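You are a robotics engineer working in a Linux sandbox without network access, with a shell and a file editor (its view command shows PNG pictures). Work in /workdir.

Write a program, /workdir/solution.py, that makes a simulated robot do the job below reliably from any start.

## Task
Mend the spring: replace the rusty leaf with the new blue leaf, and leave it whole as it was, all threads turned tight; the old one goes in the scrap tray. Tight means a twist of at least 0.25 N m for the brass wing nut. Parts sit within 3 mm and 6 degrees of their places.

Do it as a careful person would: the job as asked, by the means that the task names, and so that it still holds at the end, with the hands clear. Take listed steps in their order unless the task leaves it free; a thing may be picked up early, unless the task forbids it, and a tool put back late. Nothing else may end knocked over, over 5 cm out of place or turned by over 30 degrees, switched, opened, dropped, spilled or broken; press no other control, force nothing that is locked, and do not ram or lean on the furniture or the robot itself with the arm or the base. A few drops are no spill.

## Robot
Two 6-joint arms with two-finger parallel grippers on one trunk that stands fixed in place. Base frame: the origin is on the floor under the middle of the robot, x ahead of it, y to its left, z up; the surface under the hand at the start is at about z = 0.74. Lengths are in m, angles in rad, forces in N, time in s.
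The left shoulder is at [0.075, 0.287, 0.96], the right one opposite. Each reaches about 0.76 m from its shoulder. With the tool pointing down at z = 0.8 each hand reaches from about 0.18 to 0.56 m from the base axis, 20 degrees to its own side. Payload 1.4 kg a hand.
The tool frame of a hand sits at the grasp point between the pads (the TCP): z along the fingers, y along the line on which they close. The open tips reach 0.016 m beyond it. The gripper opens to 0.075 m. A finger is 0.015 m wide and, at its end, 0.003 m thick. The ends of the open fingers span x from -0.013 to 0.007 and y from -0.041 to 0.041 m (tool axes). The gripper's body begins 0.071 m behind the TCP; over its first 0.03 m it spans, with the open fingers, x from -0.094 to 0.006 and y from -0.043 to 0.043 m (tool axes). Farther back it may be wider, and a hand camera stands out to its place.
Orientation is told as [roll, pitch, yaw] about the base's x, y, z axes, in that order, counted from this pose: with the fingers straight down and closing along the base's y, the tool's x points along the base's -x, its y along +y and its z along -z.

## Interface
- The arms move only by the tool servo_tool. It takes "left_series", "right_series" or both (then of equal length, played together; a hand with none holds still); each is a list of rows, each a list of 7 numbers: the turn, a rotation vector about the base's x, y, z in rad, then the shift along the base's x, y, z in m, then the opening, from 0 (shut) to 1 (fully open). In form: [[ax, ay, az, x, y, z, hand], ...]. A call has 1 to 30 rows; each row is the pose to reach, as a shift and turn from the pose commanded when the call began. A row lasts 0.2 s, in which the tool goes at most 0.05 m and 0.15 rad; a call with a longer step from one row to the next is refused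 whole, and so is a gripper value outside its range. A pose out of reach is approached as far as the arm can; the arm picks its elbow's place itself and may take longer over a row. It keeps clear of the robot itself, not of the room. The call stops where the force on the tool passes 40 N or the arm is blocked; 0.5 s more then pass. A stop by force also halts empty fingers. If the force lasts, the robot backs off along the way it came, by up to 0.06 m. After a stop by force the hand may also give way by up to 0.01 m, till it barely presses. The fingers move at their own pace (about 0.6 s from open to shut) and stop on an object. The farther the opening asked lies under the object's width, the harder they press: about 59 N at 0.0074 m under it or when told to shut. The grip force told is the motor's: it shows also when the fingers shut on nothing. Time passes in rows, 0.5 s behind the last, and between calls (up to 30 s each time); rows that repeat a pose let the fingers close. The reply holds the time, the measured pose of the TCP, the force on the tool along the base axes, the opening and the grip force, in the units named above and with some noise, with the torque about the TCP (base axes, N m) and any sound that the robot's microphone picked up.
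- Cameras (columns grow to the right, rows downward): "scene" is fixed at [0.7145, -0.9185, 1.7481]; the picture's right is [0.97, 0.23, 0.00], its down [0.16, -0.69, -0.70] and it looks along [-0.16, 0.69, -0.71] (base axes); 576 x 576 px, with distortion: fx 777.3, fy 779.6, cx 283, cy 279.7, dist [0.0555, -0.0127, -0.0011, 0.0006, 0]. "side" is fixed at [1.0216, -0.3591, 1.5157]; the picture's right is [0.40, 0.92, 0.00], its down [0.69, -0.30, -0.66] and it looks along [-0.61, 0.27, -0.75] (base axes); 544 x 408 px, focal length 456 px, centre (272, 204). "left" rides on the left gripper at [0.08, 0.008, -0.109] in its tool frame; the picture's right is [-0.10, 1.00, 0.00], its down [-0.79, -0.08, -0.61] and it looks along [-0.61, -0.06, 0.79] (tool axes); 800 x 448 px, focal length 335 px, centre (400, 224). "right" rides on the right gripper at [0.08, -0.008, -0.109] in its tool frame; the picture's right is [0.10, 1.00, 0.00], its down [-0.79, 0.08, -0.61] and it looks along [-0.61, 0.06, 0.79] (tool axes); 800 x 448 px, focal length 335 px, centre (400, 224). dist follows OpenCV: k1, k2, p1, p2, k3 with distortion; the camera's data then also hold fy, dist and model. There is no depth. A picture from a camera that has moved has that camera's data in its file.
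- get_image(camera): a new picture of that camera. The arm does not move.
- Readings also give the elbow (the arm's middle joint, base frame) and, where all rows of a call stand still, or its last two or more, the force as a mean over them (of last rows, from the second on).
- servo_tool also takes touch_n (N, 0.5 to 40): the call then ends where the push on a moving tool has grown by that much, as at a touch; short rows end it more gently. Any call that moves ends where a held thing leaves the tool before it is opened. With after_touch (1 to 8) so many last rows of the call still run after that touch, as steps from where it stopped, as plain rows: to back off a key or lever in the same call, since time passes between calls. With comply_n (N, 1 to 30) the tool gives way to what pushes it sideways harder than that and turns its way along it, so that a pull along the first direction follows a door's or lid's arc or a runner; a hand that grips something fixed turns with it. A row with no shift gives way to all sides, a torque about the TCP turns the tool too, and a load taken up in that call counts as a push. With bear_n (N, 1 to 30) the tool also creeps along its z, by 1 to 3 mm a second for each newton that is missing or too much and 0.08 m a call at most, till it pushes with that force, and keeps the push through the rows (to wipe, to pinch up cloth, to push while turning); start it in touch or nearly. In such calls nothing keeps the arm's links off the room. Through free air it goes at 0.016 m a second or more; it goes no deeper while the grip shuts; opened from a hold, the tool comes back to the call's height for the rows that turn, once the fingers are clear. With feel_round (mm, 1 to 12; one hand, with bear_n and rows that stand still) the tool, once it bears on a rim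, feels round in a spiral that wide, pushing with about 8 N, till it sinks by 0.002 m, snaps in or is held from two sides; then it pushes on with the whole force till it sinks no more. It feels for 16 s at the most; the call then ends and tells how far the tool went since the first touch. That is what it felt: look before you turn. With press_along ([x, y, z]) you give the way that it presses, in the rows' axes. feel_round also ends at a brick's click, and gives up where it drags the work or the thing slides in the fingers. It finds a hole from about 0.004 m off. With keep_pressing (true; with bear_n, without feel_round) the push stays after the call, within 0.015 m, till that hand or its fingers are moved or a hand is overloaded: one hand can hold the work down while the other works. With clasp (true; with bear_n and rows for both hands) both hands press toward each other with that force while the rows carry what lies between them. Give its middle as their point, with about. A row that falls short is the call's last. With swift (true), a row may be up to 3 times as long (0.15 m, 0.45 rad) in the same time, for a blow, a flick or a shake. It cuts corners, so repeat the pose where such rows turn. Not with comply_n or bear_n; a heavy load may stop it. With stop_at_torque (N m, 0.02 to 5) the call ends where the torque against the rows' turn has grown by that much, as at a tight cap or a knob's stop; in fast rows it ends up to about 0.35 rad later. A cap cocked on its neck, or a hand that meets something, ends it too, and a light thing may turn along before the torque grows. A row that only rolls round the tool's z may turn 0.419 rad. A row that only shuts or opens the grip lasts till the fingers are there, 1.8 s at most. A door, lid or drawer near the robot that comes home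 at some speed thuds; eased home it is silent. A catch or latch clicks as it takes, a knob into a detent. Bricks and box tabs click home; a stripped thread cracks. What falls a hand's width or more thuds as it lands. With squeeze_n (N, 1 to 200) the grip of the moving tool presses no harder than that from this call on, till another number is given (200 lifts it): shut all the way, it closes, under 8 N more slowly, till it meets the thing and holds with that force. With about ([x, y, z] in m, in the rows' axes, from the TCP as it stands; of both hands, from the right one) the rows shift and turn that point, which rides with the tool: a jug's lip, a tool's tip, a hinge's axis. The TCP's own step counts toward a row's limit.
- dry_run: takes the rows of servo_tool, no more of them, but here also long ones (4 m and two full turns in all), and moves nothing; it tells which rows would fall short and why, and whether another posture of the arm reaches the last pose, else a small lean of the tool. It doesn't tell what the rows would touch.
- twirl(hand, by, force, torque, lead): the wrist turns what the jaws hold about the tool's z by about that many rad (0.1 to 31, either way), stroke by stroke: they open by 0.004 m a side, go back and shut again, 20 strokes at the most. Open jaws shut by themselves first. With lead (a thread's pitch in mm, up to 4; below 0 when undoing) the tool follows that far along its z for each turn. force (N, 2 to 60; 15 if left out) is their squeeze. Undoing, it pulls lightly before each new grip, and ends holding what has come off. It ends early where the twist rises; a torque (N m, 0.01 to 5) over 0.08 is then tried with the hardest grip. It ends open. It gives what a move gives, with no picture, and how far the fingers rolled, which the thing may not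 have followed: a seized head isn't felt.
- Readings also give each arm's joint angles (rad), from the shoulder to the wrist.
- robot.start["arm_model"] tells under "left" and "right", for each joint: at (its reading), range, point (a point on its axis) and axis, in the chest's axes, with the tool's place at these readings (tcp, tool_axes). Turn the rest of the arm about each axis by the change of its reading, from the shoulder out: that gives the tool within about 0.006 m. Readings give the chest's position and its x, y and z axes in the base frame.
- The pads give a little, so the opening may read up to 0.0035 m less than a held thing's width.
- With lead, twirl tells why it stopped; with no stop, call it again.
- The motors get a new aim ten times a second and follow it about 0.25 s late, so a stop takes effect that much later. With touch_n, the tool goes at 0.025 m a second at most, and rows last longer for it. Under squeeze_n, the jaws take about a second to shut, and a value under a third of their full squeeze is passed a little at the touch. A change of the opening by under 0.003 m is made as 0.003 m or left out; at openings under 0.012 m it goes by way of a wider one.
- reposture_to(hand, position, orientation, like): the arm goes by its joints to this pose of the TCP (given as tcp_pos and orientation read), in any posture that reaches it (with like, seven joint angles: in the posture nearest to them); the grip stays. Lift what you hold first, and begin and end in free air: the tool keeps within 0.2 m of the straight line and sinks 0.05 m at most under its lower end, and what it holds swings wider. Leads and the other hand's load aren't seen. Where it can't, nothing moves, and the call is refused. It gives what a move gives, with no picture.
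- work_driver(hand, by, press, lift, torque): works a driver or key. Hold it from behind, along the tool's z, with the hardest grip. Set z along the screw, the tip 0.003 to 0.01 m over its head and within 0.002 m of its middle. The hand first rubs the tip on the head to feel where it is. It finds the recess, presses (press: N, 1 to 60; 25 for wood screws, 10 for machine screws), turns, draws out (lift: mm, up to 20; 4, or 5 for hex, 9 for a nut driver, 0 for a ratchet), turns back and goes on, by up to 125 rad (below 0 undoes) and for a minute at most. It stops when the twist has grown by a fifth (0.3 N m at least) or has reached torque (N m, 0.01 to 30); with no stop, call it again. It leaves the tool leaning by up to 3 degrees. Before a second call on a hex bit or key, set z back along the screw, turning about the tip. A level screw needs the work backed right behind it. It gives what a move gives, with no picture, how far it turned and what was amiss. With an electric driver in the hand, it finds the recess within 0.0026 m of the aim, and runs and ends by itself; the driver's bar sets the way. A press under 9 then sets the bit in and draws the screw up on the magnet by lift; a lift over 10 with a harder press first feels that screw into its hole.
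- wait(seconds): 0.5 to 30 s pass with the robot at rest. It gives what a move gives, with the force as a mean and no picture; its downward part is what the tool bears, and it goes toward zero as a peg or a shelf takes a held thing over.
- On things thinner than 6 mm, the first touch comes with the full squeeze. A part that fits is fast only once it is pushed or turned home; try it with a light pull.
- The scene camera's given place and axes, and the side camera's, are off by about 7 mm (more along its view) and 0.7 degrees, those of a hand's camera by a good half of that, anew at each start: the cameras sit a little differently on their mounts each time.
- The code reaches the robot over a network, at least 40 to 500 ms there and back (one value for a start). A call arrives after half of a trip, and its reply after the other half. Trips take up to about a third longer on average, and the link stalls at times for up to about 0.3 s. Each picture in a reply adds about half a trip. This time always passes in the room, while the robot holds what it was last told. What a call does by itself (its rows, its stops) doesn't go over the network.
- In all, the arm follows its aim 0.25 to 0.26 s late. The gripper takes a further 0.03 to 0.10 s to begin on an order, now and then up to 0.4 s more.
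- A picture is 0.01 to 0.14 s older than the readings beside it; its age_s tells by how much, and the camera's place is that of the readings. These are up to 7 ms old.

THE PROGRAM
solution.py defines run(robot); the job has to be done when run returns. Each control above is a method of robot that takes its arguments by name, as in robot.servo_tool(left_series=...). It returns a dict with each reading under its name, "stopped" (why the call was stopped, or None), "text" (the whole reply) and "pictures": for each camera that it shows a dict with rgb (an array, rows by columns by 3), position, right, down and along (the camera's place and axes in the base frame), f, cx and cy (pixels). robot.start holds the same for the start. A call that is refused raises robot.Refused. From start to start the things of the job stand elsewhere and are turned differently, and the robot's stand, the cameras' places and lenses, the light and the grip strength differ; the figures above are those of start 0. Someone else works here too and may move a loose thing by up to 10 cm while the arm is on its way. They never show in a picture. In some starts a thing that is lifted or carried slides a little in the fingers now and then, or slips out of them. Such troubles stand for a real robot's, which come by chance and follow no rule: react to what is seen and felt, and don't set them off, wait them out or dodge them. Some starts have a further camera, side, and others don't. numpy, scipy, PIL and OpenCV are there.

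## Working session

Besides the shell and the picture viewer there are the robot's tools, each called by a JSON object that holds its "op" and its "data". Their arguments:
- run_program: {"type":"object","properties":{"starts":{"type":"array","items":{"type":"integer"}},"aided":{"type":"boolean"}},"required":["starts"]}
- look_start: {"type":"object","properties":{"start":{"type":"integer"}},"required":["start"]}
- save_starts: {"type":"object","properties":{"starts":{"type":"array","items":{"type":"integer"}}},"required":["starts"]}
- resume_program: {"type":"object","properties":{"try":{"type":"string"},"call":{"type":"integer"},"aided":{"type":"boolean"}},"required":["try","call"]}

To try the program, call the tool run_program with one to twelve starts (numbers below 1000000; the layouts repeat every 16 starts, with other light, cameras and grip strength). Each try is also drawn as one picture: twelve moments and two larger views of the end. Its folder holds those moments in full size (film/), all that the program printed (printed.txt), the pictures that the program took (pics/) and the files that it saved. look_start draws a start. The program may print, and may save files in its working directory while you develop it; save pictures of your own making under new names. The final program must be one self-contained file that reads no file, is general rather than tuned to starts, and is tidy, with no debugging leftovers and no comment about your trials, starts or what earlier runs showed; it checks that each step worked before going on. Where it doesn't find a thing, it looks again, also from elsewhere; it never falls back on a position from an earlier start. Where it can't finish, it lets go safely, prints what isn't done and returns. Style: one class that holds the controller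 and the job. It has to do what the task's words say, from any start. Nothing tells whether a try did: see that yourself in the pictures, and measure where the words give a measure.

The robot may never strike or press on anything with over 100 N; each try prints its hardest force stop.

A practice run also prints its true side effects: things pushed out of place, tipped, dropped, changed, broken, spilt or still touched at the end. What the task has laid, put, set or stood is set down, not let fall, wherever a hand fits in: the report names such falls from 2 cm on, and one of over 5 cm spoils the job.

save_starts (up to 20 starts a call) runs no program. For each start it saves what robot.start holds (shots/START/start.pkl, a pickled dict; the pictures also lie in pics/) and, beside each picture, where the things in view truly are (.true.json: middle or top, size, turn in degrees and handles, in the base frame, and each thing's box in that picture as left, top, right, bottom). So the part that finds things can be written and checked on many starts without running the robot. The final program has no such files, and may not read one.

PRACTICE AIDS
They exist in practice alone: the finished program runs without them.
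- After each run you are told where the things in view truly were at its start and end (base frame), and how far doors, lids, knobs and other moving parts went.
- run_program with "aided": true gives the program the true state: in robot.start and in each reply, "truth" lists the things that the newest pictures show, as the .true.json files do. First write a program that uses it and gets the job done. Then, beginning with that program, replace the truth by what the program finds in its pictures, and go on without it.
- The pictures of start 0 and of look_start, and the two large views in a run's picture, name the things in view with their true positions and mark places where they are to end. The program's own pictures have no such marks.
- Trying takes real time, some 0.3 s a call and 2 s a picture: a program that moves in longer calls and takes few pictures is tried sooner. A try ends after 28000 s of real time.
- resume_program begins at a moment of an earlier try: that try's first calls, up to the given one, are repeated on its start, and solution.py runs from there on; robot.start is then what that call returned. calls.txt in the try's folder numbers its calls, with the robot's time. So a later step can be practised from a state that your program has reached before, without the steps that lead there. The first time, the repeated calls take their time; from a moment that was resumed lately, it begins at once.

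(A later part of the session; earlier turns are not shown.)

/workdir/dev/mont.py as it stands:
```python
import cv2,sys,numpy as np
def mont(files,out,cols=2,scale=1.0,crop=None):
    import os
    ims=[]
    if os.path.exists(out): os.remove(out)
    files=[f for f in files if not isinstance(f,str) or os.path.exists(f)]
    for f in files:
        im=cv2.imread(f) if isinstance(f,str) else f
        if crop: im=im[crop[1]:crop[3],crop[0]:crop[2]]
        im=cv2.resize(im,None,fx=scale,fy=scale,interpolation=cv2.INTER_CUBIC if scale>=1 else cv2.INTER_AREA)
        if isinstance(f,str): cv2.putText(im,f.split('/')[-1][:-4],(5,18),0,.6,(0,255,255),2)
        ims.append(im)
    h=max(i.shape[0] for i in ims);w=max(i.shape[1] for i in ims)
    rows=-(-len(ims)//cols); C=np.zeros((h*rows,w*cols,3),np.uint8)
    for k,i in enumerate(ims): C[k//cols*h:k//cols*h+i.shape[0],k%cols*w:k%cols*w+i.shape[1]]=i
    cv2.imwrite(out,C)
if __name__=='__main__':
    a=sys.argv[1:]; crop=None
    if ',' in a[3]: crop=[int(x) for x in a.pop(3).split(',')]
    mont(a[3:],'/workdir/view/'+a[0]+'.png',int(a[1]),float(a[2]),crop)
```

```bash
cd /workdir; sed -n 270,480p src/d_ctl.py; cat /tmp/ed1.py
```

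```text
    # ------------------------------------------------------------ seeing

    def place_of(self, name):
        for hand, arm in self.arms.items():
            if arm.held == name:
                return self.tool(hand) @ self.parts[name].pose
        return self.parts[name].pose

    def bodies(self, view):
        """All that is known to stand before the camera, in its frame."""
        bodies = {name: (part.shape, inv(view.pose) @ self.place_of(name))
                  for name, part in self.parts.items() if part.pose is not None}
        bodies["trunk"] = (TRUNK, inv(view.pose) @ self.robot_frame())
        if view.camera in HANDS:
            arm = self.arms[view.camera]
            bodies["gripper"] = (gripper_solid(view.camera, arm.width), inv(arm.mount))
        return bodies

    def picture(self, camera):
        return self.robot.get_image(camera=camera)["pictures"][camera]

    def calibrate_mount(self, hand, picture):
        """Find how the camera sits on its hand from the outline of the open fingers."""
        arm, view = self.arms[hand], read_picture(picture)
        arm.told_mount = inv(forward(arm, arm.joints)[0]) @ view.told
        shape = gripper_solid(hand, arm.width)
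        view.size = view.size - (0, 18)
        points, across = outline(view, {"gripper": (shape, inv(arm.told_mount))}, ["gripper"], 3.0)
        bright = np.maximum(np.clip((view.shade.mean(2) - 135) / 25, 0, 1), 1 - view.maps[DARK] * 3).clip(0, 1)
        best = np.zeros(3)
        for span, blur in ((12, 5), (3, 2), (1, 1)):
            grid = np.stack(np.meshgrid(*[np.linspace(-span, span, 13)] * 3), -1).reshape(-1, 3)
            offsets = best + grid * (0.8, 0.8, 1.5)
            image, pixels = cv2.GaussianBlur(bright, (0, 0), blur), project(view, points + offsets[:, None])
            contrast = pick(image, pixels + 1.5 * blur * across) - pick(image, pixels - 1.5 * blur * across)
            best = offsets[contrast.mean(1).argmax()]
        anchor = shift(*best)
        result = fit(view, {"gripper": (shape, anchor @ inv(arm.told_mount))}, ["gripper"], anchor, spread(3, 0.45))
        arm.mount = arm.told_mount @ inv(anchor @ nudge(np.eye(4), result.step))
        return result.agreement > 0.4

    def find_stand(self, pictures):
        """Set the frame of the stand from the picture that shows the whole spring best."""
        whole = {name: (part.shape, part.pose) for name, part in self.parts.items() if part.fitted}
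        found = []
        for camera, picture in pictures.items():
            view = read_picture(picture)
            view.pose, self.woods[camera] = shift(z=-TABLE_HEIGHT) @ view.told, view.wood
            place, score = spot(view, whole, (450, 0), 450)
            found.append((score * (0.75 if camera in HANDS else 1), place))
        score, place = max(found, key=lambda each: each[0])
        self.base, self.sightings = inv(shift(z=TABLE_HEIGHT) @ place), []
        return score > 0.17

    def look(self, camera, picture=None):
        """Take a picture, and measure the camera's pose by the spring wherever that shows in it."""
        view = read_picture(picture or self.picture(camera), self.woods[camera])
        view.camera = camera
        if camera in HANDS:
            arm = self.arms[camera]
            self.set_joints(camera, view.told @ inv(arm.told_mount), arm.joints)
            node, pivot = self.node(camera, arm.joints), self.tool(camera)
            view.pose, covariance = pivot @ arm.mount, 2 * self.doubt(node) + spread(1.5, 0.5)
        else:
            pivot, covariance = np.eye(4), spread((20, 20, 12), (0.8, 0.8, 2.5))
            view.pose = self.robot_frame() @ view.told
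        bodies, anchor = self.bodies(view), shift(*pivot[:3, 3])
        world = [name for name in bodies if name not in ("gripper", *(arm.held for arm in self.arms.values()))]
        result = fit(view, bodies, [name for name in world if name in self.parts and self.parts[name].fitted],
                     inv(view.pose) @ anchor, covariance, world)
        view.sure = result.agreement > 0.45 and len(result.points) > 200
        if view.sure:
            correction = anchor @ inv(nudge(np.eye(4), result.step)) @ inv(anchor)
            view.pose = correction @ view.pose
            if camera in HANDS:
                trust = min(len(result.points) / 600, 1) ** 2
                self.learn(node, correction @ pivot, inv(trust * result.information + inv(covariance)))
                view.pose = self.tool(camera) @ arm.mount
        if camera in HANDS and self.sightings:
            shown = np.float32(~cover(view, self.bodies(view).values()))
            self.votes += [plan_view(view, image, (0, 0), AXES[0][-1], CELL, 0).T
                           for image in (shown * view.maps[WOOD], shown)]
        return view

    def measure(self, view, name, covariance, least=0.45):
        """Refine the pose of a part from a picture. Gives how well it matches, or zero if it doesn't show there."""
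        bodies, part = self.bodies(view), self.parts[name]
        result = fit(view, bodies, [name], bodies[name][1], covariance)
        if result.agreement < least or result.score < 0.65:
            return 0.0
        part.pose = part.pose @ nudge(np.eye(4), result.step)
        return result.agreement * result.score

    def measure_lying(self, view, name, reach):
        """Measure a part that lies within about this reach of its pose: flat, or else propped up on something."""
        part = self.parts[name]
        floor = TRAY_FLOOR if self.in_tray(name) else part.floor
        given, flat = part.pose, level(*part.pose[:2, 3], floor, heading(part.pose))[0] @ part.rest
        best = (0.0, flat)
        for pose, height, tilt, worth in ((flat, 0.3, 0.2, 1), (flat, 3, 1.5, 0.87),
                                          (given, 7, 8, 0.75), (None, 3, 8, 0.75)):
            if best[0] < 0.58:
                part.pose = part.pose if pose is None else pose
                covariance = spread((reach / 2, reach / 2, height), (tilt, tilt, 2 + reach / 4))
                match = self.measure(view, name, turned_spread(covariance, part.rest), 0.45 / worth)
                if carry(part.pose, part.shape.corners)[:, 2].min() > -9:
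                    best = max(best, (worth * match, part.pose), key=lambda each: each[0])
        match, part.pose = best
        vars(part).update(max(part.lies, key=lambda lie: lie["rest"][2, :3] @ part.pose[2, :3]))
        if self.daring:
            # Where its true tilt has led nowhere, the part is handled as if it lay flat.
            part.pose[:3, :3] = (turn("z", heading(part.pose)) @ part.rest)[:3, :3]
        return match

    def measure_fitted(self, view, name):
        """Measure a part that is on the spring, where it can't sit lower than its home. Tells whether it is there."""
        part = self.parts[name]
        likely = nudge(part.home, np.clip(gap(part.home, part.pose), *part.freedom))
        for covariance in part.play:
            part.pose = likely
            if self.measure(view, name, covariance) and part.pose[2, 3] > part.home[2, 3] - 5:
                return True
        return False

    def in_tray(self, name):
        part, tray = self.parts[name], self.parts["tray"]
        if part is tray or part.pose is None or tray.pose is None:
            return False
        return (np.abs(carry(inv(tray.pose) @ part.pose, part.shape.corners)[:, :2]) < (156, 51)).all()

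    def measure_held(self, hand):
        """Look how the held part sits between the fingers, where it may have slid or tipped."""
        arm, view = self.arms[hand], self.look(hand)
        part = self.parts[arm.held]
        view.maps[HOLE] = 1   # up in the air a hole need not look dark
        # A picture tells little about distance, so the part is taken to slide across the line of sight.
        for covariance in (spread((2, 0.7, 0.4), (1, 2, 1)), spread((7, 0.7, 2), (1.5, 12, 2))):
            part.pose = arm.grasped
            if self.measure(view, arm.held, turned_spread(covariance, turn("y", 36) @ arm.grasped)):
                if not near(part.pose, arm.grasped, 3, 4):
                    arm.grasped = part.pose
                return view
        raise RuntimeError(f"the {arm.held} is not where it was in the hand")

    def find_loose(self, views, name, middle, radius, floor=0.0):
        """Search round the middle for a part, on the table or on the spring's top. Tells whether it was found."""
        part, card = self.parts[name], np.float32(ndimage.binary_erosion(self.card(), iterations=4, border_value=1))

        def barred(x, y):
            return np.abs(y) > LEAF_HALF_WIDTH + 5 if floor else pick(card, (np.dstack([y, x]) - AXES[0][0]) / CELL)

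        def locate(view, lie, middle, radius):
            vars(part).update(lie, pose=None, floor=floor)
            others, body = self.bodies(view), (part.shape, shift(z=floor) @ part.rest)
            covers = [others.pop(each) for each in ("gripper", "trunk") if each in others]
            return spot(view, {name: body}, middle, radius, covers, others.values(), barred)

        before = dict(vars(part))
        found = [(*locate(view, part.lies[0], middle, radius), view) for view in views]
        for place, score, view in sorted(found, key=lambda each: -each[1]):
            matches = [(0.0, before)]
            for lie in part.lies if score > 0.25 else ():
                part.pose = locate(view, lie, place[:2, 3], 25)[0] @ lie["rest"]
                match = self.measure_lying(view, name, 24 if name == "tray" else 12)
                matches.append((match * (1.1 if lie["rest"] is before["rest"] else 1), dict(vars(part))))
            match, state = max(matches, key=lambda each: each[0])
            vars(part).update(state)
            if match:
                return True
        return False

    def upright(self, name):
        return self.parts[name].rest[2, 2] > 0.9

    def ready(self, name):
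        """Whether a part can go to its place the way it lies; the rusty leaf may be scrapped on its back."""
        return self.upright(name) or (name == "rusty leaf" and self.parts[name].slant is None)

    def survey_views(self):
        """Pictures of the whole table: from above the spring, to either side, and then from all cameras."""
        self.park("right")
        views = []
        for pose in (grip((-70, -20, 210), heading(self.base), 10),
                     self.robot_frame() @ grip((290, 270, 990), -75, -15),
                     self.robot_frame() @ grip((270, 380, 990), 100, -15)):
            self.travel("left", pose)
            views.append(self.look("left"))
        self.park("left")
        return views + [self.look(camera) for camera in self.robot.start["pictures"]]

    def take_post(self, tools, costs):
        """Bring a hand to the one of these poses that costs least to look from. Tells which hand, if any."""
        field = overhead(self.obstacles())
        costs = costs + np.array([self.effort(field, hand, tools, 60) + self.arms[hand].parked for hand in HANDS])
        which, best = np.unravel_index(costs.argmin(), costs.shape)
        if np.isinf(costs.min()):
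            return None
        self.park(HANDS[1 - which])
        self.arms[HANDS[which]].opening = 60.0
        self.attempt(partial(self.travel, HANDS[which], tools[best]))
        return HANDS[which]

    def overlook(self, x, y, *bearings, slant=0):
        """Pictures of a place on the table from above, if possible at this slant and facing one of the bearings."""
        yaws, leans = np.array(list(product(range(0, 360, 15), (-10, 0, 15, 30, 45)))).T
        tools = np.array([grip((x, y, 0), yaw, lean) @ shift(z=-190) for yaw, lean in zip(yaws, leans)])
        facing = np.cos(np.radians(np.subtract.outer(yaws, bearings))).max(1)
        view = clearance(self.obstacles(), tools, np.linspace((80, 0, -109), (12, 0, 145), 24))
        hand = self.take_post(tools, np.abs(leans - slant) / 15 - 3 * facing - view.clip(-4) / 4)
        return [self.look(hand)] if hand else []
import sys; sys.path.insert(0,'/workdir/dev')
from h import *
from h import _print
import h
os.chdir('/tmp')
def load(run,cp,tag,name):
    s=Dev.restore(type('R',(),{'start':None})(),'/workdir/runs/%s/%s'%(run,cp))
    d=pickle.load(open('/workdir/runs/%s/m_%s_%s.pkl'%(run,tag,name.replace(' ','')),'rb'))[0]
    v=SimpleNamespace(**d);v.maps=material_maps(v.rgb,v.wood);v.shade=np.sqrt(v.rgb.astype(np.float32)+4)*16
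    s.arms[v.camera].width=59.8
    return s,v
if __name__=='__main__':
  for run,cp,tag in [('061_start1015','cp_r228.pkl','230_left'),('061_start1015','cp_r228.pkl','236_left'),('061_start1015','cp_r240.pkl','242_left'),('061_start1013','cp_r250.pkl','252_left'),('061_start1013','cp_r250.pkl','254_left'),('061_start1013','cp_r250.pkl','258_left'),('061_start1013','cp_r250.pkl','271_left')]:
    try: s,v=load(run,cp,tag,'rusty leaf')
    except Exception as e: _print(run,tag,e);continue
    open('log.txt','w');t=time.time()
    r=s.find_on_spring(v,'rusty leaf');p=s.parts['rusty leaf']
    _print(run,tag,r,p.fitted,p.floor,p.width,None if p.pose is None else fmt(p.pose),'%.0fs'%(time.time()-t))
    for l in open('log.txt'):
        if 'meas' in l and ' 0.00 ' not in l: _print(l[:90].rstrip())
```

```bash
cd /workdir; cat src/b_vis.py; cat dev/h.py dev/k.py
```

```text
# ---------------------------------------------------------------- pictures

def log_colours(rgb):
    """Red and blue against green, and brightness, all as logarithms."""
    logs = np.log(cv2.GaussianBlur(rgb.astype(np.float32), (0, 0), 0.8) + 8)
    return np.dstack([logs[..., 0] - logs[..., 1], logs[..., 2] - logs[..., 1], logs.mean(2)])


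def table_colour(view):
    """The colour that a camera gives to the yellowest bright stuff where the table must be."""
    x, y = np.meshgrid(np.arange(280, 650, 4), np.arange(-300, 300, 4))
    colours = pick(log_colours(view.rgb), project(view, carry(inv(view.told), np.dstack([x, y, 0 * x + TABLE_HEIGHT]))))
    colours = colours[colours[..., 2] >= min(4.5, np.percentile(colours[..., 2], 80))]
    return np.median(colours[colours[:, 1] <= np.percentile(colours[:, 1], 40)], 0)


def material_maps(rgb, wood):
    """For each material, how likely each pixel shows it; colours count from that of the table."""
    colours = log_colours(rgb)
    alike = colours[(np.abs(colours - wood) < (0.07, 0.09, 0.45)).all(2)]
    colours -= np.median(alike, 0) if len(alike) > 5000 else wood
    odds = np.array([(1 + (((colours - mean) / sigma) ** 2).sum(2) / 6) ** -4.5 / sigma.prod()
                     for mean, sigma in COLOURS])
    odds /= odds.sum(0) + 0.5
    sunken = cv2.morphologyEx(colours[..., 2], cv2.MORPH_BLACKHAT, np.ones((23, 23)))
    return np.array([*odds, 1 - odds[WOOD], np.clip(2 * sunken - 0.2, 0, 1)])


def read_picture(picture, wood=None):
    """A picture free of distortion, with its lens and the camera's pose in the base frame."""
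    rgb, focal = picture["rgb"], np.array([picture["f"], picture.get("fy", picture["f"])])
    centre = np.array([picture["cx"], picture["cy"]]) - 0.5
    if "dist" in picture:
        matrix = np.array([[focal[0], 0, centre[0]], [0, focal[1], centre[1]], [0, 0, 1]])
        rgb = cv2.undistort(np.ascontiguousarray(rgb), matrix, np.array(picture["dist"], float))
    axes = Rotation.from_matrix(np.array([picture[key] for key in ("right", "down", "along")]).T)
    view = SimpleNamespace(rgb=rgb, focal=focal, centre=centre, size=np.array(rgb.shape[1::-1]),
                           shade=np.sqrt(rgb.astype(np.float32) + 4) * 16,
                           told=frame(axes.as_matrix(), np.array(picture["position"]) * 1000))
    view.wood = table_colour(view) if wood is None else wood
    view.maps = material_maps(rgb, view.wood)
    return view


def project(view, points):
    return points[..., :2] / np.maximum(points[..., 2:], 1) * view.focal + view.centre


def rays_through(view, pixels):
    return np.c_[(pixels - view.centre) / view.focal, np.ones(len(pixels))]


def pick(image, pixels, outside=0.0):
    return cv2.remap(image, pixels.astype(np.float32), None, cv2.INTER_LINEAR, borderValue=outside)


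def cast(bodies, rays):
    """What each ray from the camera meets first among the bodies {name: (solid, pose)}."""
    hit = SimpleNamespace(depth=np.full(len(rays), np.inf), body=np.full(len(rays), "", object),
                          material=np.full(len(rays), WOOD), normal=np.zeros((len(rays), 3)))
    for name, (shape, pose) in bodies.items():
        corners = carry(pose, shape.corners)
        flat = corners[:, :2] / np.maximum(corners[:, 2:], 1e-3)
        some = np.flatnonzero(((rays[:, :2] >= flat.min(0)) & (rays[:, :2] <= flat.max(0))).all(1))
        if not len(some):
            continue
        normals = shape.normals @ pose[:3, :3].T
        slopes = (rays[some] @ normals.T).astype(np.float32)
        slopes[np.abs(slopes) < 1e-9] = 1e-9
        depths = (shape.offsets + normals @ pose[:3, 3]).astype(np.float32) / slopes
        entries = np.where(slopes < 0, depths, -1e9)
        enter = np.maximum.reduceat(entries, shape.first, 1)
        leave = np.minimum.reduceat(np.where(slopes > 0, depths, 1e9), shape.first, 1)
        enter = np.where((enter < leave) & (enter > 0), enter, np.inf)
        closer = enter.min(1) < hit.depth[some]
        some, enter, entries = some[closer], enter[closer], entries[closer]
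        face = np.where(shape.piece == enter.argmin(1)[:, None], entries, -2e9).argmax(1)
        hit.depth[some], hit.body[some] = enter.min(1), name
        hit.material[some], hit.normal[some] = shape.materials[face], normals[face]
    return hit


def outline(view, bodies, names, spacing=4.0):
    """Points on the edges of the named bodies that show in the picture, and the way across them."""
    starts, ends = [], []
    for shape, pose in (bodies[name] for name in names):
        front = shape.normals @ inv(pose)[:3, 3] > shape.offsets
        i, j, left, right = shape.edges.T
        sharp = (shape.normals[left] * shape.normals[right]).sum(1) < 0.75
        corners = carry(pose, shape.corners)
        shown = (front[left] != front[right]) | (front[left] & sharp)
        shown &= (corners[i, 2] > 5) & (corners[j, 2] > 5)
        starts.append(corners[i[shown]])
        ends.append(corners[j[shown]])
    starts, ends = np.vstack(starts), np.vstack(ends)
    along = project(view, ends) - project(view, starts)
    counts = np.minimum(np.round(norm(along, axis=1) / spacing), 300).astype(int)
    edge = np.repeat(np.arange(len(counts)), counts)
    share = (np.arange(len(edge)) - np.repeat(np.cumsum(counts) - counts, counts) + 0.5) / counts[edge]
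    points = starts[edge] + (ends - starts)[edge] * share[:, None]
    pixels = project(view, points)
    across = along[edge] @ [[0, 1], [-1, 0]] / norm(along[edge], axis=1)[:, None]
    keep = ((pixels > 5) & (pixels < view.size - 6)).all(1)
    keep[keep] = cast(bodies, rays_through(view, pixels[keep])).depth > points[keep, 2] - 0.7
    points, pixels, across = points[keep], pixels[keep], across[keep]
    a, b, far_a, far_b = (cast(bodies, rays_through(view, pixels + step * across)) for step in (-1.3, 1.3, -3.5, 3.5))
    crease = (a.material != WOOD) & ((a.normal * b.normal).sum(1) < 0.75)
    crease &= (far_a.material == a.material) & (far_b.material == a.material)
    keep = np.where(a.material == b.material, crease, True)
    if "gripper" in names:
        keep &= a.material != b.material
    else:
        keep &= ~np.any([(side.material == FINGER) & (side.depth < points[:, 2] + 3) for side in (far_a, far_b)], 0)
    across[b.depth < a.depth] *= -1
    return points[keep], across[keep]


def find_edges(view, pixels, across, reach):
    """How far across each point the picture's nearest clear edge lies, and how strong it is."""
    steps = np.arange(-reach - 1, reach + 1.01, 0.5)
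    line = pixels[:, None] + steps[:, None] * across[:, None]
    along = (across @ [[0, 1], [-1, 0]])[:, None]
    shades = sum(pick(view.shade, np.clip(line + side * along, 0, view.size - 1)) for side in (-1, 0, 1)) / 3
    slope, steps = norm(shades[:, 4:] - shades[:, :-4], axis=2), steps[2:-2]
    peaks = (slope[:, 1:-1] >= slope[:, :-2]) & (slope[:, 1:-1] > slope[:, 2:])
    merit = peaks * np.sqrt(slope[:, 1:-1]) * np.exp(-0.5 * (steps[1:-1] / (0.7 * reach)) ** 2)
    best, rows = merit.argmax(1) + 1, np.arange(len(pixels))
    before, peak, after = (slope[rows, best + k] for k in (-1, 0, 1))
    offsets = steps[best] + 0.25 * (before - after) / np.minimum(before - 2 * peak + after, -1e-6)
    found = merit.max(1) > 0
    return offsets * found, peak * found


def probes(view, bodies, names):
    """Points beside the named bodies' edges, by (material, whether it should show there)."""
    points, across = outline(view, bodies, names, 3.0)
    pixels = project(view, points)
    own = cast(bodies, rays_through(view, pixels - 1.3 * across)).material
    rays = rays_through(view, np.vstack([pixels + step * across for step in (-6, -2.5, 2.5, 6)]))
    hit, depth = cast(bodies, rays), np.tile(points[:, 2], 4)
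    inside = np.isin(hit.body, names)
    material = np.where(inside, hit.material, np.tile(own, 4))
    usable = (inside | ((hit.depth > depth) & (hit.material != material))) & ~np.isin(material, (WOOD, FINGER))
    inside |= material == HOLE
    points = rays * np.where(inside & (material != HOLE), hit.depth, depth)[:, None]
    groups = {}
    for key in sorted(set(zip(material[usable], inside[usable]))):
        members = points[usable & (material == key[0]) & (inside == key[1])]
        groups[key] = members[np.linspace(0, len(members) - 1, min(len(members), 50)).astype(int)]
    return groups


def cover(view, bodies):
    """The pixels behind which the bodies lie."""
    mask = np.zeros(view.size[::-1], np.uint8)
    for shape, pose in bodies:
        for corners in shape.hulls:
            corners = carry(pose, corners)
            points = np.linspace(corners[:, None], corners, 2 if corners[:, 2].min() > 20 else 30).reshape(-1, 3)
            if (points[:, 2] > 20).any():
                cv2.fillConvexPoly(mask, cv2.convexHull(project(view, points[points[:, 2] > 20]).astype(np.int32)), 1)
    return cv2.dilate(mask, np.ones((5, 5))) > 0


def search(view, groups, anchor, covariance, hidden):
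    """The step of the anchor frame that best lays the probes on their materials, and their score."""
    random = np.random.default_rng(0)
    local = {key: carry(inv(anchor), points).astype(np.float32) for key, points in groups.items()}
    total = sum(map(len, local.values()))

    def places(steps, points):
        axes = (anchor[:3, :3] @ Rotation.from_rotvec(steps[:, 3:]).as_matrix()).astype(np.float32)
        return project(view, points @ axes.transpose(0, 2, 1) + carry(anchor, steps[:, :3])[:, None].astype(np.float32))

    mean, cloud = np.zeros(6), covariance
    scatter = places(random.multivariate_normal(mean, cloud, 50), np.vstack(list(local.values()))).std(0).mean()
    maps = {material: np.where(hidden, 0.3, view.maps[material]).astype(np.float32) for material, _ in local}
    for blur in (blur for blur in (9, 6, 4, 3, 2, 1.5, 1, 0.7) if blur <= max(1, scatter)):
        steps = random.multivariate_normal(mean, cloud, 3000 if cloud is covariance else 800)
        blurred = {material: cv2.GaussianBlur(image, (0, 0), blur) for material, image in maps.items()}
        scores = 0
        for (material, inside), points in local.items():
            shown = pick(blurred[material], places(steps, points), 0.3)
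            scores = scores + (shown if inside else 1 - shown).sum(1) / total
        best = np.argsort(0.001 * ((steps @ inv(covariance)) * steps).sum(1) - scores)[:40]
        mean, cloud = steps[best[:15]].mean(0), 1.3 * np.cov(steps[best].T) + 1e-4 * covariance
    return mean, scores[best[0]]


def fit(view, bodies, names, anchor, covariance, riders=()):
    """Fit the named bodies to the picture by moving the anchor frame, which the riders follow too.

    All poses are in the camera's frame; the covariance is that of a step in the anchor's own axes.
    """
    result = SimpleNamespace(step=np.zeros(6), score=0.0, agreement=0.0, points=np.zeros((0, 3)))

    def moved():
        motion = anchor @ nudge(np.eye(4), result.step) @ inv(anchor)
        return {name: (shape, motion @ pose if name in (*names, *riders) else pose)
                for name, (shape, pose) in bodies.items()}

    if len(outline(view, bodies, names)[0]) < 15:
        return result
    hidden = cover(view, [bodies[name] for name in bodies if name == "gripper" and name not in names])
    groups = probes(view, bodies, names)
    for (_, inside), points in groups.items():
        if inside:
            for pixel in project(view, points).astype(int):
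                cv2.circle(hidden.view(np.uint8), tuple(map(int, pixel)), 6, 0, -1)
    if groups:
        result.step, result.score = search(view, groups, anchor, covariance, hidden)
    for reach in (4, 3, 2, 2):
        points, across = outline(view, moved(), names, 4.0 if "stand" in names else 2.5)
        if len(points) < 15:
            result.agreement = 0.0
            return result
        offsets, strengths = find_edges(view, project(view, points), across, reach)
        pull = view.focal[0] / points[:, 2:] * np.c_[across, -(across * points[:, :2]).sum(1) / points[:, 2]]
        arms = points - carry(anchor, result.step[:3])
        slopes = np.c_[pull @ anchor[:3, :3], np.cross(arms, pull) @ anchor[:3, :3]]
        misfit = offsets
        for _ in range(4):
            weights = np.clip(strengths / 25, 0, 1) ** 2 / (1 + (misfit / (0.25 * reach)) ** 2)
            weights *= 4 * min(1.0, 100 / max(weights.sum(), 1))
            # Blur moves all edges a little inward or outward, which must not be taken for distance.
            shares = weights / (weights.sum() + 5)
            centred = slopes - shares @ slopes
            result.information = centred.T @ (slopes * weights[:, None])
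            change = np.linalg.solve(result.information + inv(covariance),
                                     centred.T @ (weights * offsets) - inv(covariance) @ result.step)
            misfit = offsets - shares @ offsets - centred @ change
        result.step = gap(np.eye(4), nudge(nudge(np.eye(4), result.step), change))
        result.points = points
        result.agreement = np.mean((np.abs(misfit) < 0.8) & (strengths > 10))
    return result


def plan_view(view, image, middle, half_size, cell, height, outside=0.0):
    """The image as it lies on a level plane, on a square grid of cells round the middle."""
    steps = np.arange(-half_size, half_size + cell / 2, cell)
    x, y = np.meshgrid(middle[0] + steps, middle[1] + steps)
    points = carry(inv(view.pose), np.dstack([x, y, x * 0 + height]))
    steep = view.pose[2, 3] - height > 0.35 * norm(points, axis=2)
    return np.where(steep & (points[..., 2] > 1), pick(image, project(view, points), outside), np.float32(outside))


def spot(view, bodies, middle, radius, covers=(), others=(), barred=lambda x, y: 0):
    """Where on the table the bodies match the picture best: their level pose and its score.

    Both the covers, which hide the table, and the other bodies, which account for their own colours,
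    are given in the camera's frame. barred tells which places don't count.
    """
    hidden = cover(view, covers)
    size = max(norm(carry(pose, shape.corners)[:, :2], axis=1).max() for shape, pose in bodies.values())
    cell = np.clip(size / 40, 1.5, 4.0)
    count, margin = int(size / cell) + 5, int(radius / cell)
    steps = np.arange(-count, count + 1) * cell
    x, y = np.meshgrid(steps, steps)
    above = shift(z=5000) @ turn("x", 180)
    hit = cast({name: (shape, inv(above) @ pose) for name, (shape, pose) in bodies.items()},
               np.c_[x.ravel() / 5000, -y.ravel() / 5000, np.ones(x.size)])
    layers = []
    for material in set(hit.material) - {WOOD, PLAIN}:
        inside = (hit.material == material).reshape(x.shape).astype(np.uint8)
        if inside.sum() * cell ** 2 < 150:
            continue
        ring = cv2.dilate(inside, np.ones((7, 7))) - inside
        explained = cover(view, [(shape, pose) for shape, pose in others if material in shape.materials])
        image = np.where(hidden, 0.1, view.maps[material] * ~explained - 0.4 * view.maps[WOOD]).astype(np.float32)
        height = 5000 - np.median(hit.depth[hit.material == material])
        layers.append((np.float32(inside / inside.sum() - 0.6 * ring / ring.sum()),
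                       plan_view(view, image, middle, (count + margin) * cell, cell, height, 0.1)))
    right, down = np.meshgrid(*[np.arange(-margin, margin + 1) * cell] * 2)
    handicap = 0.05 * np.hypot(right, down) / radius + barred(middle[0] + right, middle[1] + down)
    best = (-np.inf, None)
    for yaw in range(0, 360, 4):
        spin = cv2.getRotationMatrix2D((count, count), -yaw, 1)
        scores = sum(cv2.matchTemplate(plane, cv2.warpAffine(pattern, spin, x.shape), cv2.TM_CCORR)
                     for pattern, plane in layers) / len(layers) - handicap
        row, column = np.unravel_index(scores.argmax(), scores.shape)
        if scores[row, column] > best[0]:
            place = shift(middle[0] + right[row, column], middle[1] + down[row, column])
            best = (scores[row, column], place @ turn("z", yaw))
    return best[1], best[0]


"""dev harness: loads src, logs fits and moves"""
import sys,pickle,json,time,os,glob
sys.path.insert(0,'/workdir/dev')
SRC=''.join(open(f).read() for f in sorted(glob.glob('/workdir/src/*.py')))
open('/tmp/all_src.py','w').write(SRC)
exec(compile(SRC,'/tmp/all_src.py','exec'))
np.set_printoptions(precision=2,suppress=True,linewidth=200)
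def fmt(P):
    return '(%.1f %.1f %.1f | %s)'%(*P[:3,3],' '.join('%.1f'%a for a in Rotation.from_matrix(P[:3,:3]).as_euler('xyz',True)))
def fg(g): return '[%.1f %.1f %.1f | %.2f %.2f %.2f]'%(*g[:3],*np.degrees(g[3:]))
_print=print;QUIET=[True]
def print(*a,**k):
    if QUIET[0]:
        with open('log.txt','a') as f: _print(*a,file=f)
    else: _print(*a,**k)
FITS=[];_fit=fit
def fit(view,bodies,names,anchor,cov,riders=()):
    t=time.time();r=_fit(view,bodies,names,anchor,cov,riders);
    print('    fit',getattr(view,'tag',''),names[0],'n',len(r.points),'score %.2f agree %.2f'%(r.score,r.agreement),fg(r.step),'%.1fs'%(time.time()-t))
    if hasattr(view,'tag'):
        if not hasattr(view,'ov'): view.ov=cv2.resize((255*(view.rgb[:,:,::-1]/255.)**.8).astype(np.uint8),None,fx=2,fy=2,interpolation=cv2.INTER_CUBIC)
        for q in project(view,r.points): cv2.circle(view.ov,tuple(int(v*16) for v in (q+.5)*2-.5),14,(0,255,255) if 'stand' in names else (255,0,255),-1,cv2.LINE_AA,4)
        cv2.imwrite('ov_%s.jpg'%view.tag,view.ov,[1,88])
    return r
_rp=read_picture;TAG=[None]
def read_picture(p,*a):
    v=_rp(p,*a)
    if TAG[0]: v.tag=TAG[0];TAG[0]=None
    return v
class Spy:
    def __init__(s,r,n=0): s._r=r;s.start=r.start;s.Refused=getattr(r,'Refused',Exception);s.n=n;s.log=[]
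    def __getattr__(s,name):
        f=getattr(s._r,name)
        def g(**k):
            s.n+=1;r=f(**k);s.log.append((s.n,name,k,{a:b for a,b in r.items() if a not in('pictures','arm_model')}));s.last=r;return r
        return g
class Dev(SpringMender):
    verbose=True
    def look(s,camera,picture=None):
        TAG[0]='%03d_%s'%(s.robot.n+(picture is None),camera);return super().look(camera,picture)
    def truth(s):
        T=s.robot.last.get('truth',[]) if hasattr(s.robot,'last') else []
        return T
    def learn(s,node,true_pose,cov):
        if not hasattr(s,'allsight'): s.allsight=[]
        s.allsight.append(node);node.call=s.robot.n;super().learn(node,true_pose,cov)
    def measure(s,view,name,cov,*a):
        if QUIET[0] and hasattr(view,'tag'): pickle.dump(({k:v for k,v in vars(view).items() if k not in('maps','shade','ov')},s.bodies(view),name,cov),open('m_%s_%s.pkl'%(view.tag,name.replace(' ','')),'wb'))
        r=super().measure(view,name,cov,*a);print('    meas',name,'%.2f'%r,fmt(s.place_of(name)),('in hand '+fmt(s.parts[name].pose)) if any(a.held==name for a in s.arms.values()) else '');return r
    def drive(s,hand,*goals,**k):
        r=super().drive(hand,*goals,**k)
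        if s.verbose or r: print('  #%d t%.0f %s -> (%.0f %.0f %.0f) off'%(s.robot.n,s.reply['time'],hand[0],*goals[-1][:3,3]),fg(gap(goals[-1],s.tool(hand))),'F',(s.base[:3,:3]@s.reply[hand+'_force']).round(0),'M',(s.base[:3,:3]@s.reply[hand+'_moment']).round(2),'w %.1f'%s.arms[hand].width,r or '','SHORT' if s.fell_short() else '')
        return r
    def set_opening(s,hand,o):
        super().set_opening(hand,o);w=s.arms[hand].width;print('  #%d open %s %.0f -> %.1f f %.0f'%(s.robot.n,hand,o,w,s.reply[hand+'_grasp_force']));return w
    def checkpoint(s,name):
        print('== checkpoint',name,'call',s.robot.n)
        pickle.dump((s.robot.n,{k:v for k,v in s.__dict__.items() if k!='robot'}),open('cp_%s.pkl'%name,'wb'))
    @classmethod
    def restore(cls,robot,path):
        n,d=pickle.load(open(path,'rb'));s=cls.__new__(cls);s.__dict__.update(d);s.robot=Spy(robot,n)
        fresh=SpringMender(type('R',(),{'start':pickle.load(open('/workdir/shots/0/start.pkl','rb'))}))
        for k,p in fresh.parts.items():
            for a in ('pose','fitted','spot','last_seen','floor'): setattr(p,a,getattr(s.parts[k],a,getattr(p,a)))
            if np.ndim(p.last_seen)<2: p.last_seen=shift(*p.last_seen)
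            if 'leaf' in k: vars(p).update(min(p.lies,key=lambda l:norm(l['rest']-s.parts[k].rest)))
            if k=='nut' and hasattr(s,'strokes'):
                p.grips[:]=s.parts[k].lies[0]['grips'] if hasattr(s.parts[k],'lies') else s.parts[k].grips;p.fitters=[s.strokes.hand]
                if hasattr(s.parts[k],'lies'): vars(p).update(min(p.lies,key=lambda l:norm(l['rest']-s.parts[k].rest)))
        s.parts=fresh.parts
        for k,v in fresh.__dict__.items(): s.__dict__.setdefault(k,v)
        if not s.woods:
            for f in glob.glob(os.path.dirname(path)+'/pics/000_*.png'):
                p=json.load(open(f[:-4]+'.json'));p['rgb']=cv2.imread(f)[:,:,::-1];s.woods[f.split('_')[-1][:-4]]=read_picture(p).wood
        for h in HANDS:
            s.arms[h].limits=fresh.arms[h].limits*0+s.arms[h].limits;s.arms[h].limits[0,2]=LEAST_ELBOW
            for k,v in vars(fresh.arms[h]).items(): vars(s.arms[h]).setdefault(k,v)
        return s
    def dump(s): pickle.dump((s.robot.log,getattr(s,'allsight',[]),s.base,s.arms),open('log.pkl','wb'))
"""full flow with logs and a checkpoint after each step; resumes from /workdir/dev/from.txt if robot.start is not a true start"""
from h import *
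from h import _print
import traceback
class K(Dev):
    first=0
    def steps(s):
        def wrap(k,title,step):
            def go():
                print('=== step',k,title);step();s.checkpoint(str(k+1));_print('%d:#%d'%(k,s.robot.n),end=' ');s.dump()
            return title,go
        return [wrap(k,*e) for k,e in enumerate(super().steps())][s.first:s.last]
    def recover(s):
        super().recover();s.checkpoint('r%d'%s.robot.n)
    drops=None
    flip=()
    def stack(s,name):
        s.fake=name if name in s.flip else None
        super().stack(name)
    fake=None
    def upright(s,name): return name!=s.fake and super().upright(name)
    def turn_over(s,name):
        _print('[#%d turn %s]'%(s.robot.n,name),end=' ')
        super().turn_over(name);s.fake=None;s.flip=[n for n in s.flip if n!=name]
    def play(s,hand,commands,**o):
        """dev: lets go on purpose now and then, to practise the recovery"""
        arm=s.arms[hand]
        if s.drops is None:
            a=open('/workdir/dev/drop.txt').read().split();s.chance,s.drops,s.which=float(a[0]),int(a[1]),a[2:]
            s.rng=np.random.default_rng(int(abs(s.base[0,3])*1e4)%100000+s.robot.n+int(time.time()))
        if arm.held and s.upright(arm.held) and s.drops and len(commands)>3 and (not s.which or any(w in arm.held for w in s.which)) and not o:
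            P=[s.tool(hand,j)@s.parts[arm.held].pose for j in commands]
            if norm(P[-1][:3,3]-s.place_of(arm.held)[:3,3])>28 and max(p[2,3] for p in P)>32 and s.rng.random()<s.chance:
                ok=[i for i in range(1,min(len(P),14)) if P[i][2,3]>28 and not(s.parts[arm.held].fitted and 'pin' in arm.held and P[i][1,3]>-95)]
                if ok:
                    r=s.rng.choice(ok);s.drops-=1
                    stop=super().play(hand,commands[:r+1])
                    if stop: return stop
                    print('  #%d DROP'%s.robot.n,arm.held,fmt(s.place_of(arm.held)));_print('[#%d DROP %s at %s]'%(s.robot.n,arm.held,s.place_of(arm.held)[:3,3].round()),end=' ')
                    arm.opening=s.parts[arm.held].width+7;super().play(hand,commands[r:r+3]);arm.aim=arm.joints
                    return 'dropped'
        return super().play(hand,commands,**o)
    def attempt(s,action):
        def go():
            try: action()
            except Exception as e:
                print('!! #%d'%s.robot.n,traceback.format_exc());_print('[#%d %s]'%(s.robot.n,str(e)[:90]),end=' ');raise
        return super().attempt(go)
def run(robot):
    t=time.time()
    if robot.start['time']>1:
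        L=[l.split() for l in open('/workdir/dev/from.txt') if l.strip()]
        def miss(l):
            r=pickle.load(open(l[0],'rb'))[1]['reply'];return sum(norm(np.subtract(r[h+'_tcp_pos'],robot.start[h+'_tcp_pos'])) for h in HANDS)+1e-4*abs(r['time']-robot.start['time'])
        path,first,*last=min(L,key=miss)
        s=K.restore(robot,path);s.drops=None;s.first=int(first);s.last=int(last[0]) if last else 99
    else: s=K(Spy(robot));s.last=99
    exec(open('/workdir/dev/pre.txt').read())
    try: s.mend()
    finally: s.dump();_print('t=%.0f real=%.0f'%(s.reply['time'],time.time()-t))
```

```bash
cd /workdir; echo "0 0" > dev/drop.txt; cat > dev/from.txt <<E
/workdir/runs/061_start1013/cp_r250.pkl 6 7
/workdir/runs/061_start1015/cp_r228.pkl 6 7
E
cat solution.py; python3 dev/mont.py e15 2 0.6 runs/061_start1015/ov_230_left.jpg runs/061_start1015/ov_236_left.jpg runs/061_start1015/ov_242_left.jpg runs/061_start1013/ov_252_left.jpg
```

```text
import sys
sys.path.insert(0,'/workdir/dev')
from k import run
```

View /workdir/view/e15.png

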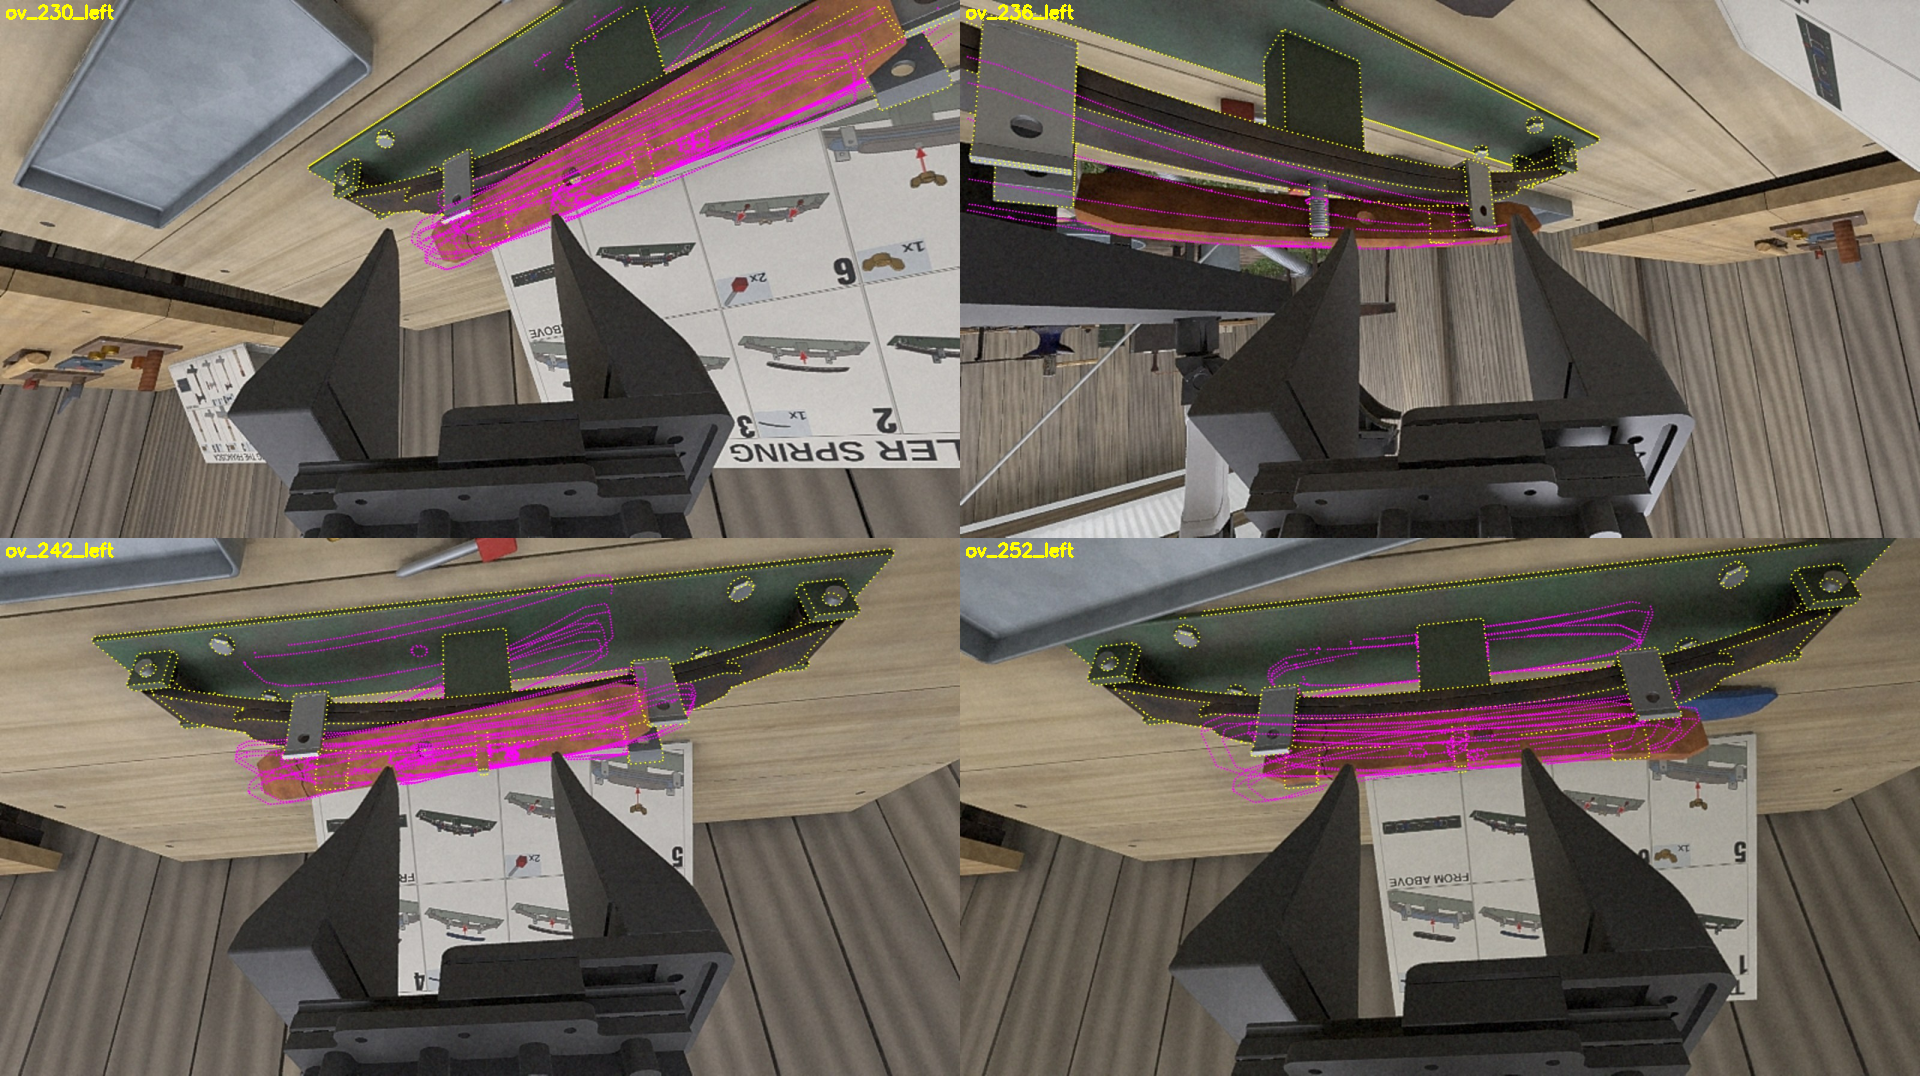

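{"op": "resume_program", "data": {"try": "061_start1013", "call": 250}}

```text
start 1013: the program ran to its end; ended at 796 s after 39 calls; force stops 0; side effects: none; picture: runs/062_start1013/film.png
truly, at the start (base frame, m): long black leaf middle [0.4, 0.117, 0.804], turned -45.0 degrees; blue leaf middle [0.277, 0.191, 0.749], turned 37.0 degrees; short black leaf middle [0.4, 0.117, 0.826], turned -45.0 degrees; red clip pin middle [0.318, 0.188, 0.824], turned -45.0 degrees; red clip pin middle [0.471, 0.036, 0.824], turned -45.0 degrees; brass wing nut middle [0.4, 0.117, 0.844], turned -45.0 degrees; rusty leaf middle [0.4, 0.117, 0.815], turned -45.0 degrees; scrap top [0.426, -0.066, 0.744], turned 144.0 degrees; scrap tray middle [0.426, -0.066, 0.752], turned 144.0 degrees; leaflet middle [0.524, 0.385, 0.873], turned -43.0 degrees
truly, at the end (base frame, m): long black leaf middle [0.4, 0.117, 0.804], turned -45.0 degrees; blue leaf middle [0.358, 0.293, 0.749], turned 126.0 degrees; short black leaf middle [0.501, 0.181, 0.746], turned -60.0 degrees; red clip pin middle [0.231, 0.032, 0.747], turned -175.0 degrees; red clip pin middle [0.456, -0.197, 0.747], turned -119.0 degrees; brass wing nut middle [0.264, 0.083, 0.752], turned -75.0 degrees; rusty leaf middle [0.291, 0.582, 0.757], turned 78.0 degrees; scrap top [0.426, -0.066, 0.744], turned 144.0 degrees; leaflet middle [0.547, 0.434, 0.873], turned -48.0 degrees; scrap tray middle [0.426, -0.066, 0.752], turned 144.0 degrees
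[#270 the rusty leaf doesn't come down] 6:#289 t=796 real=107
```

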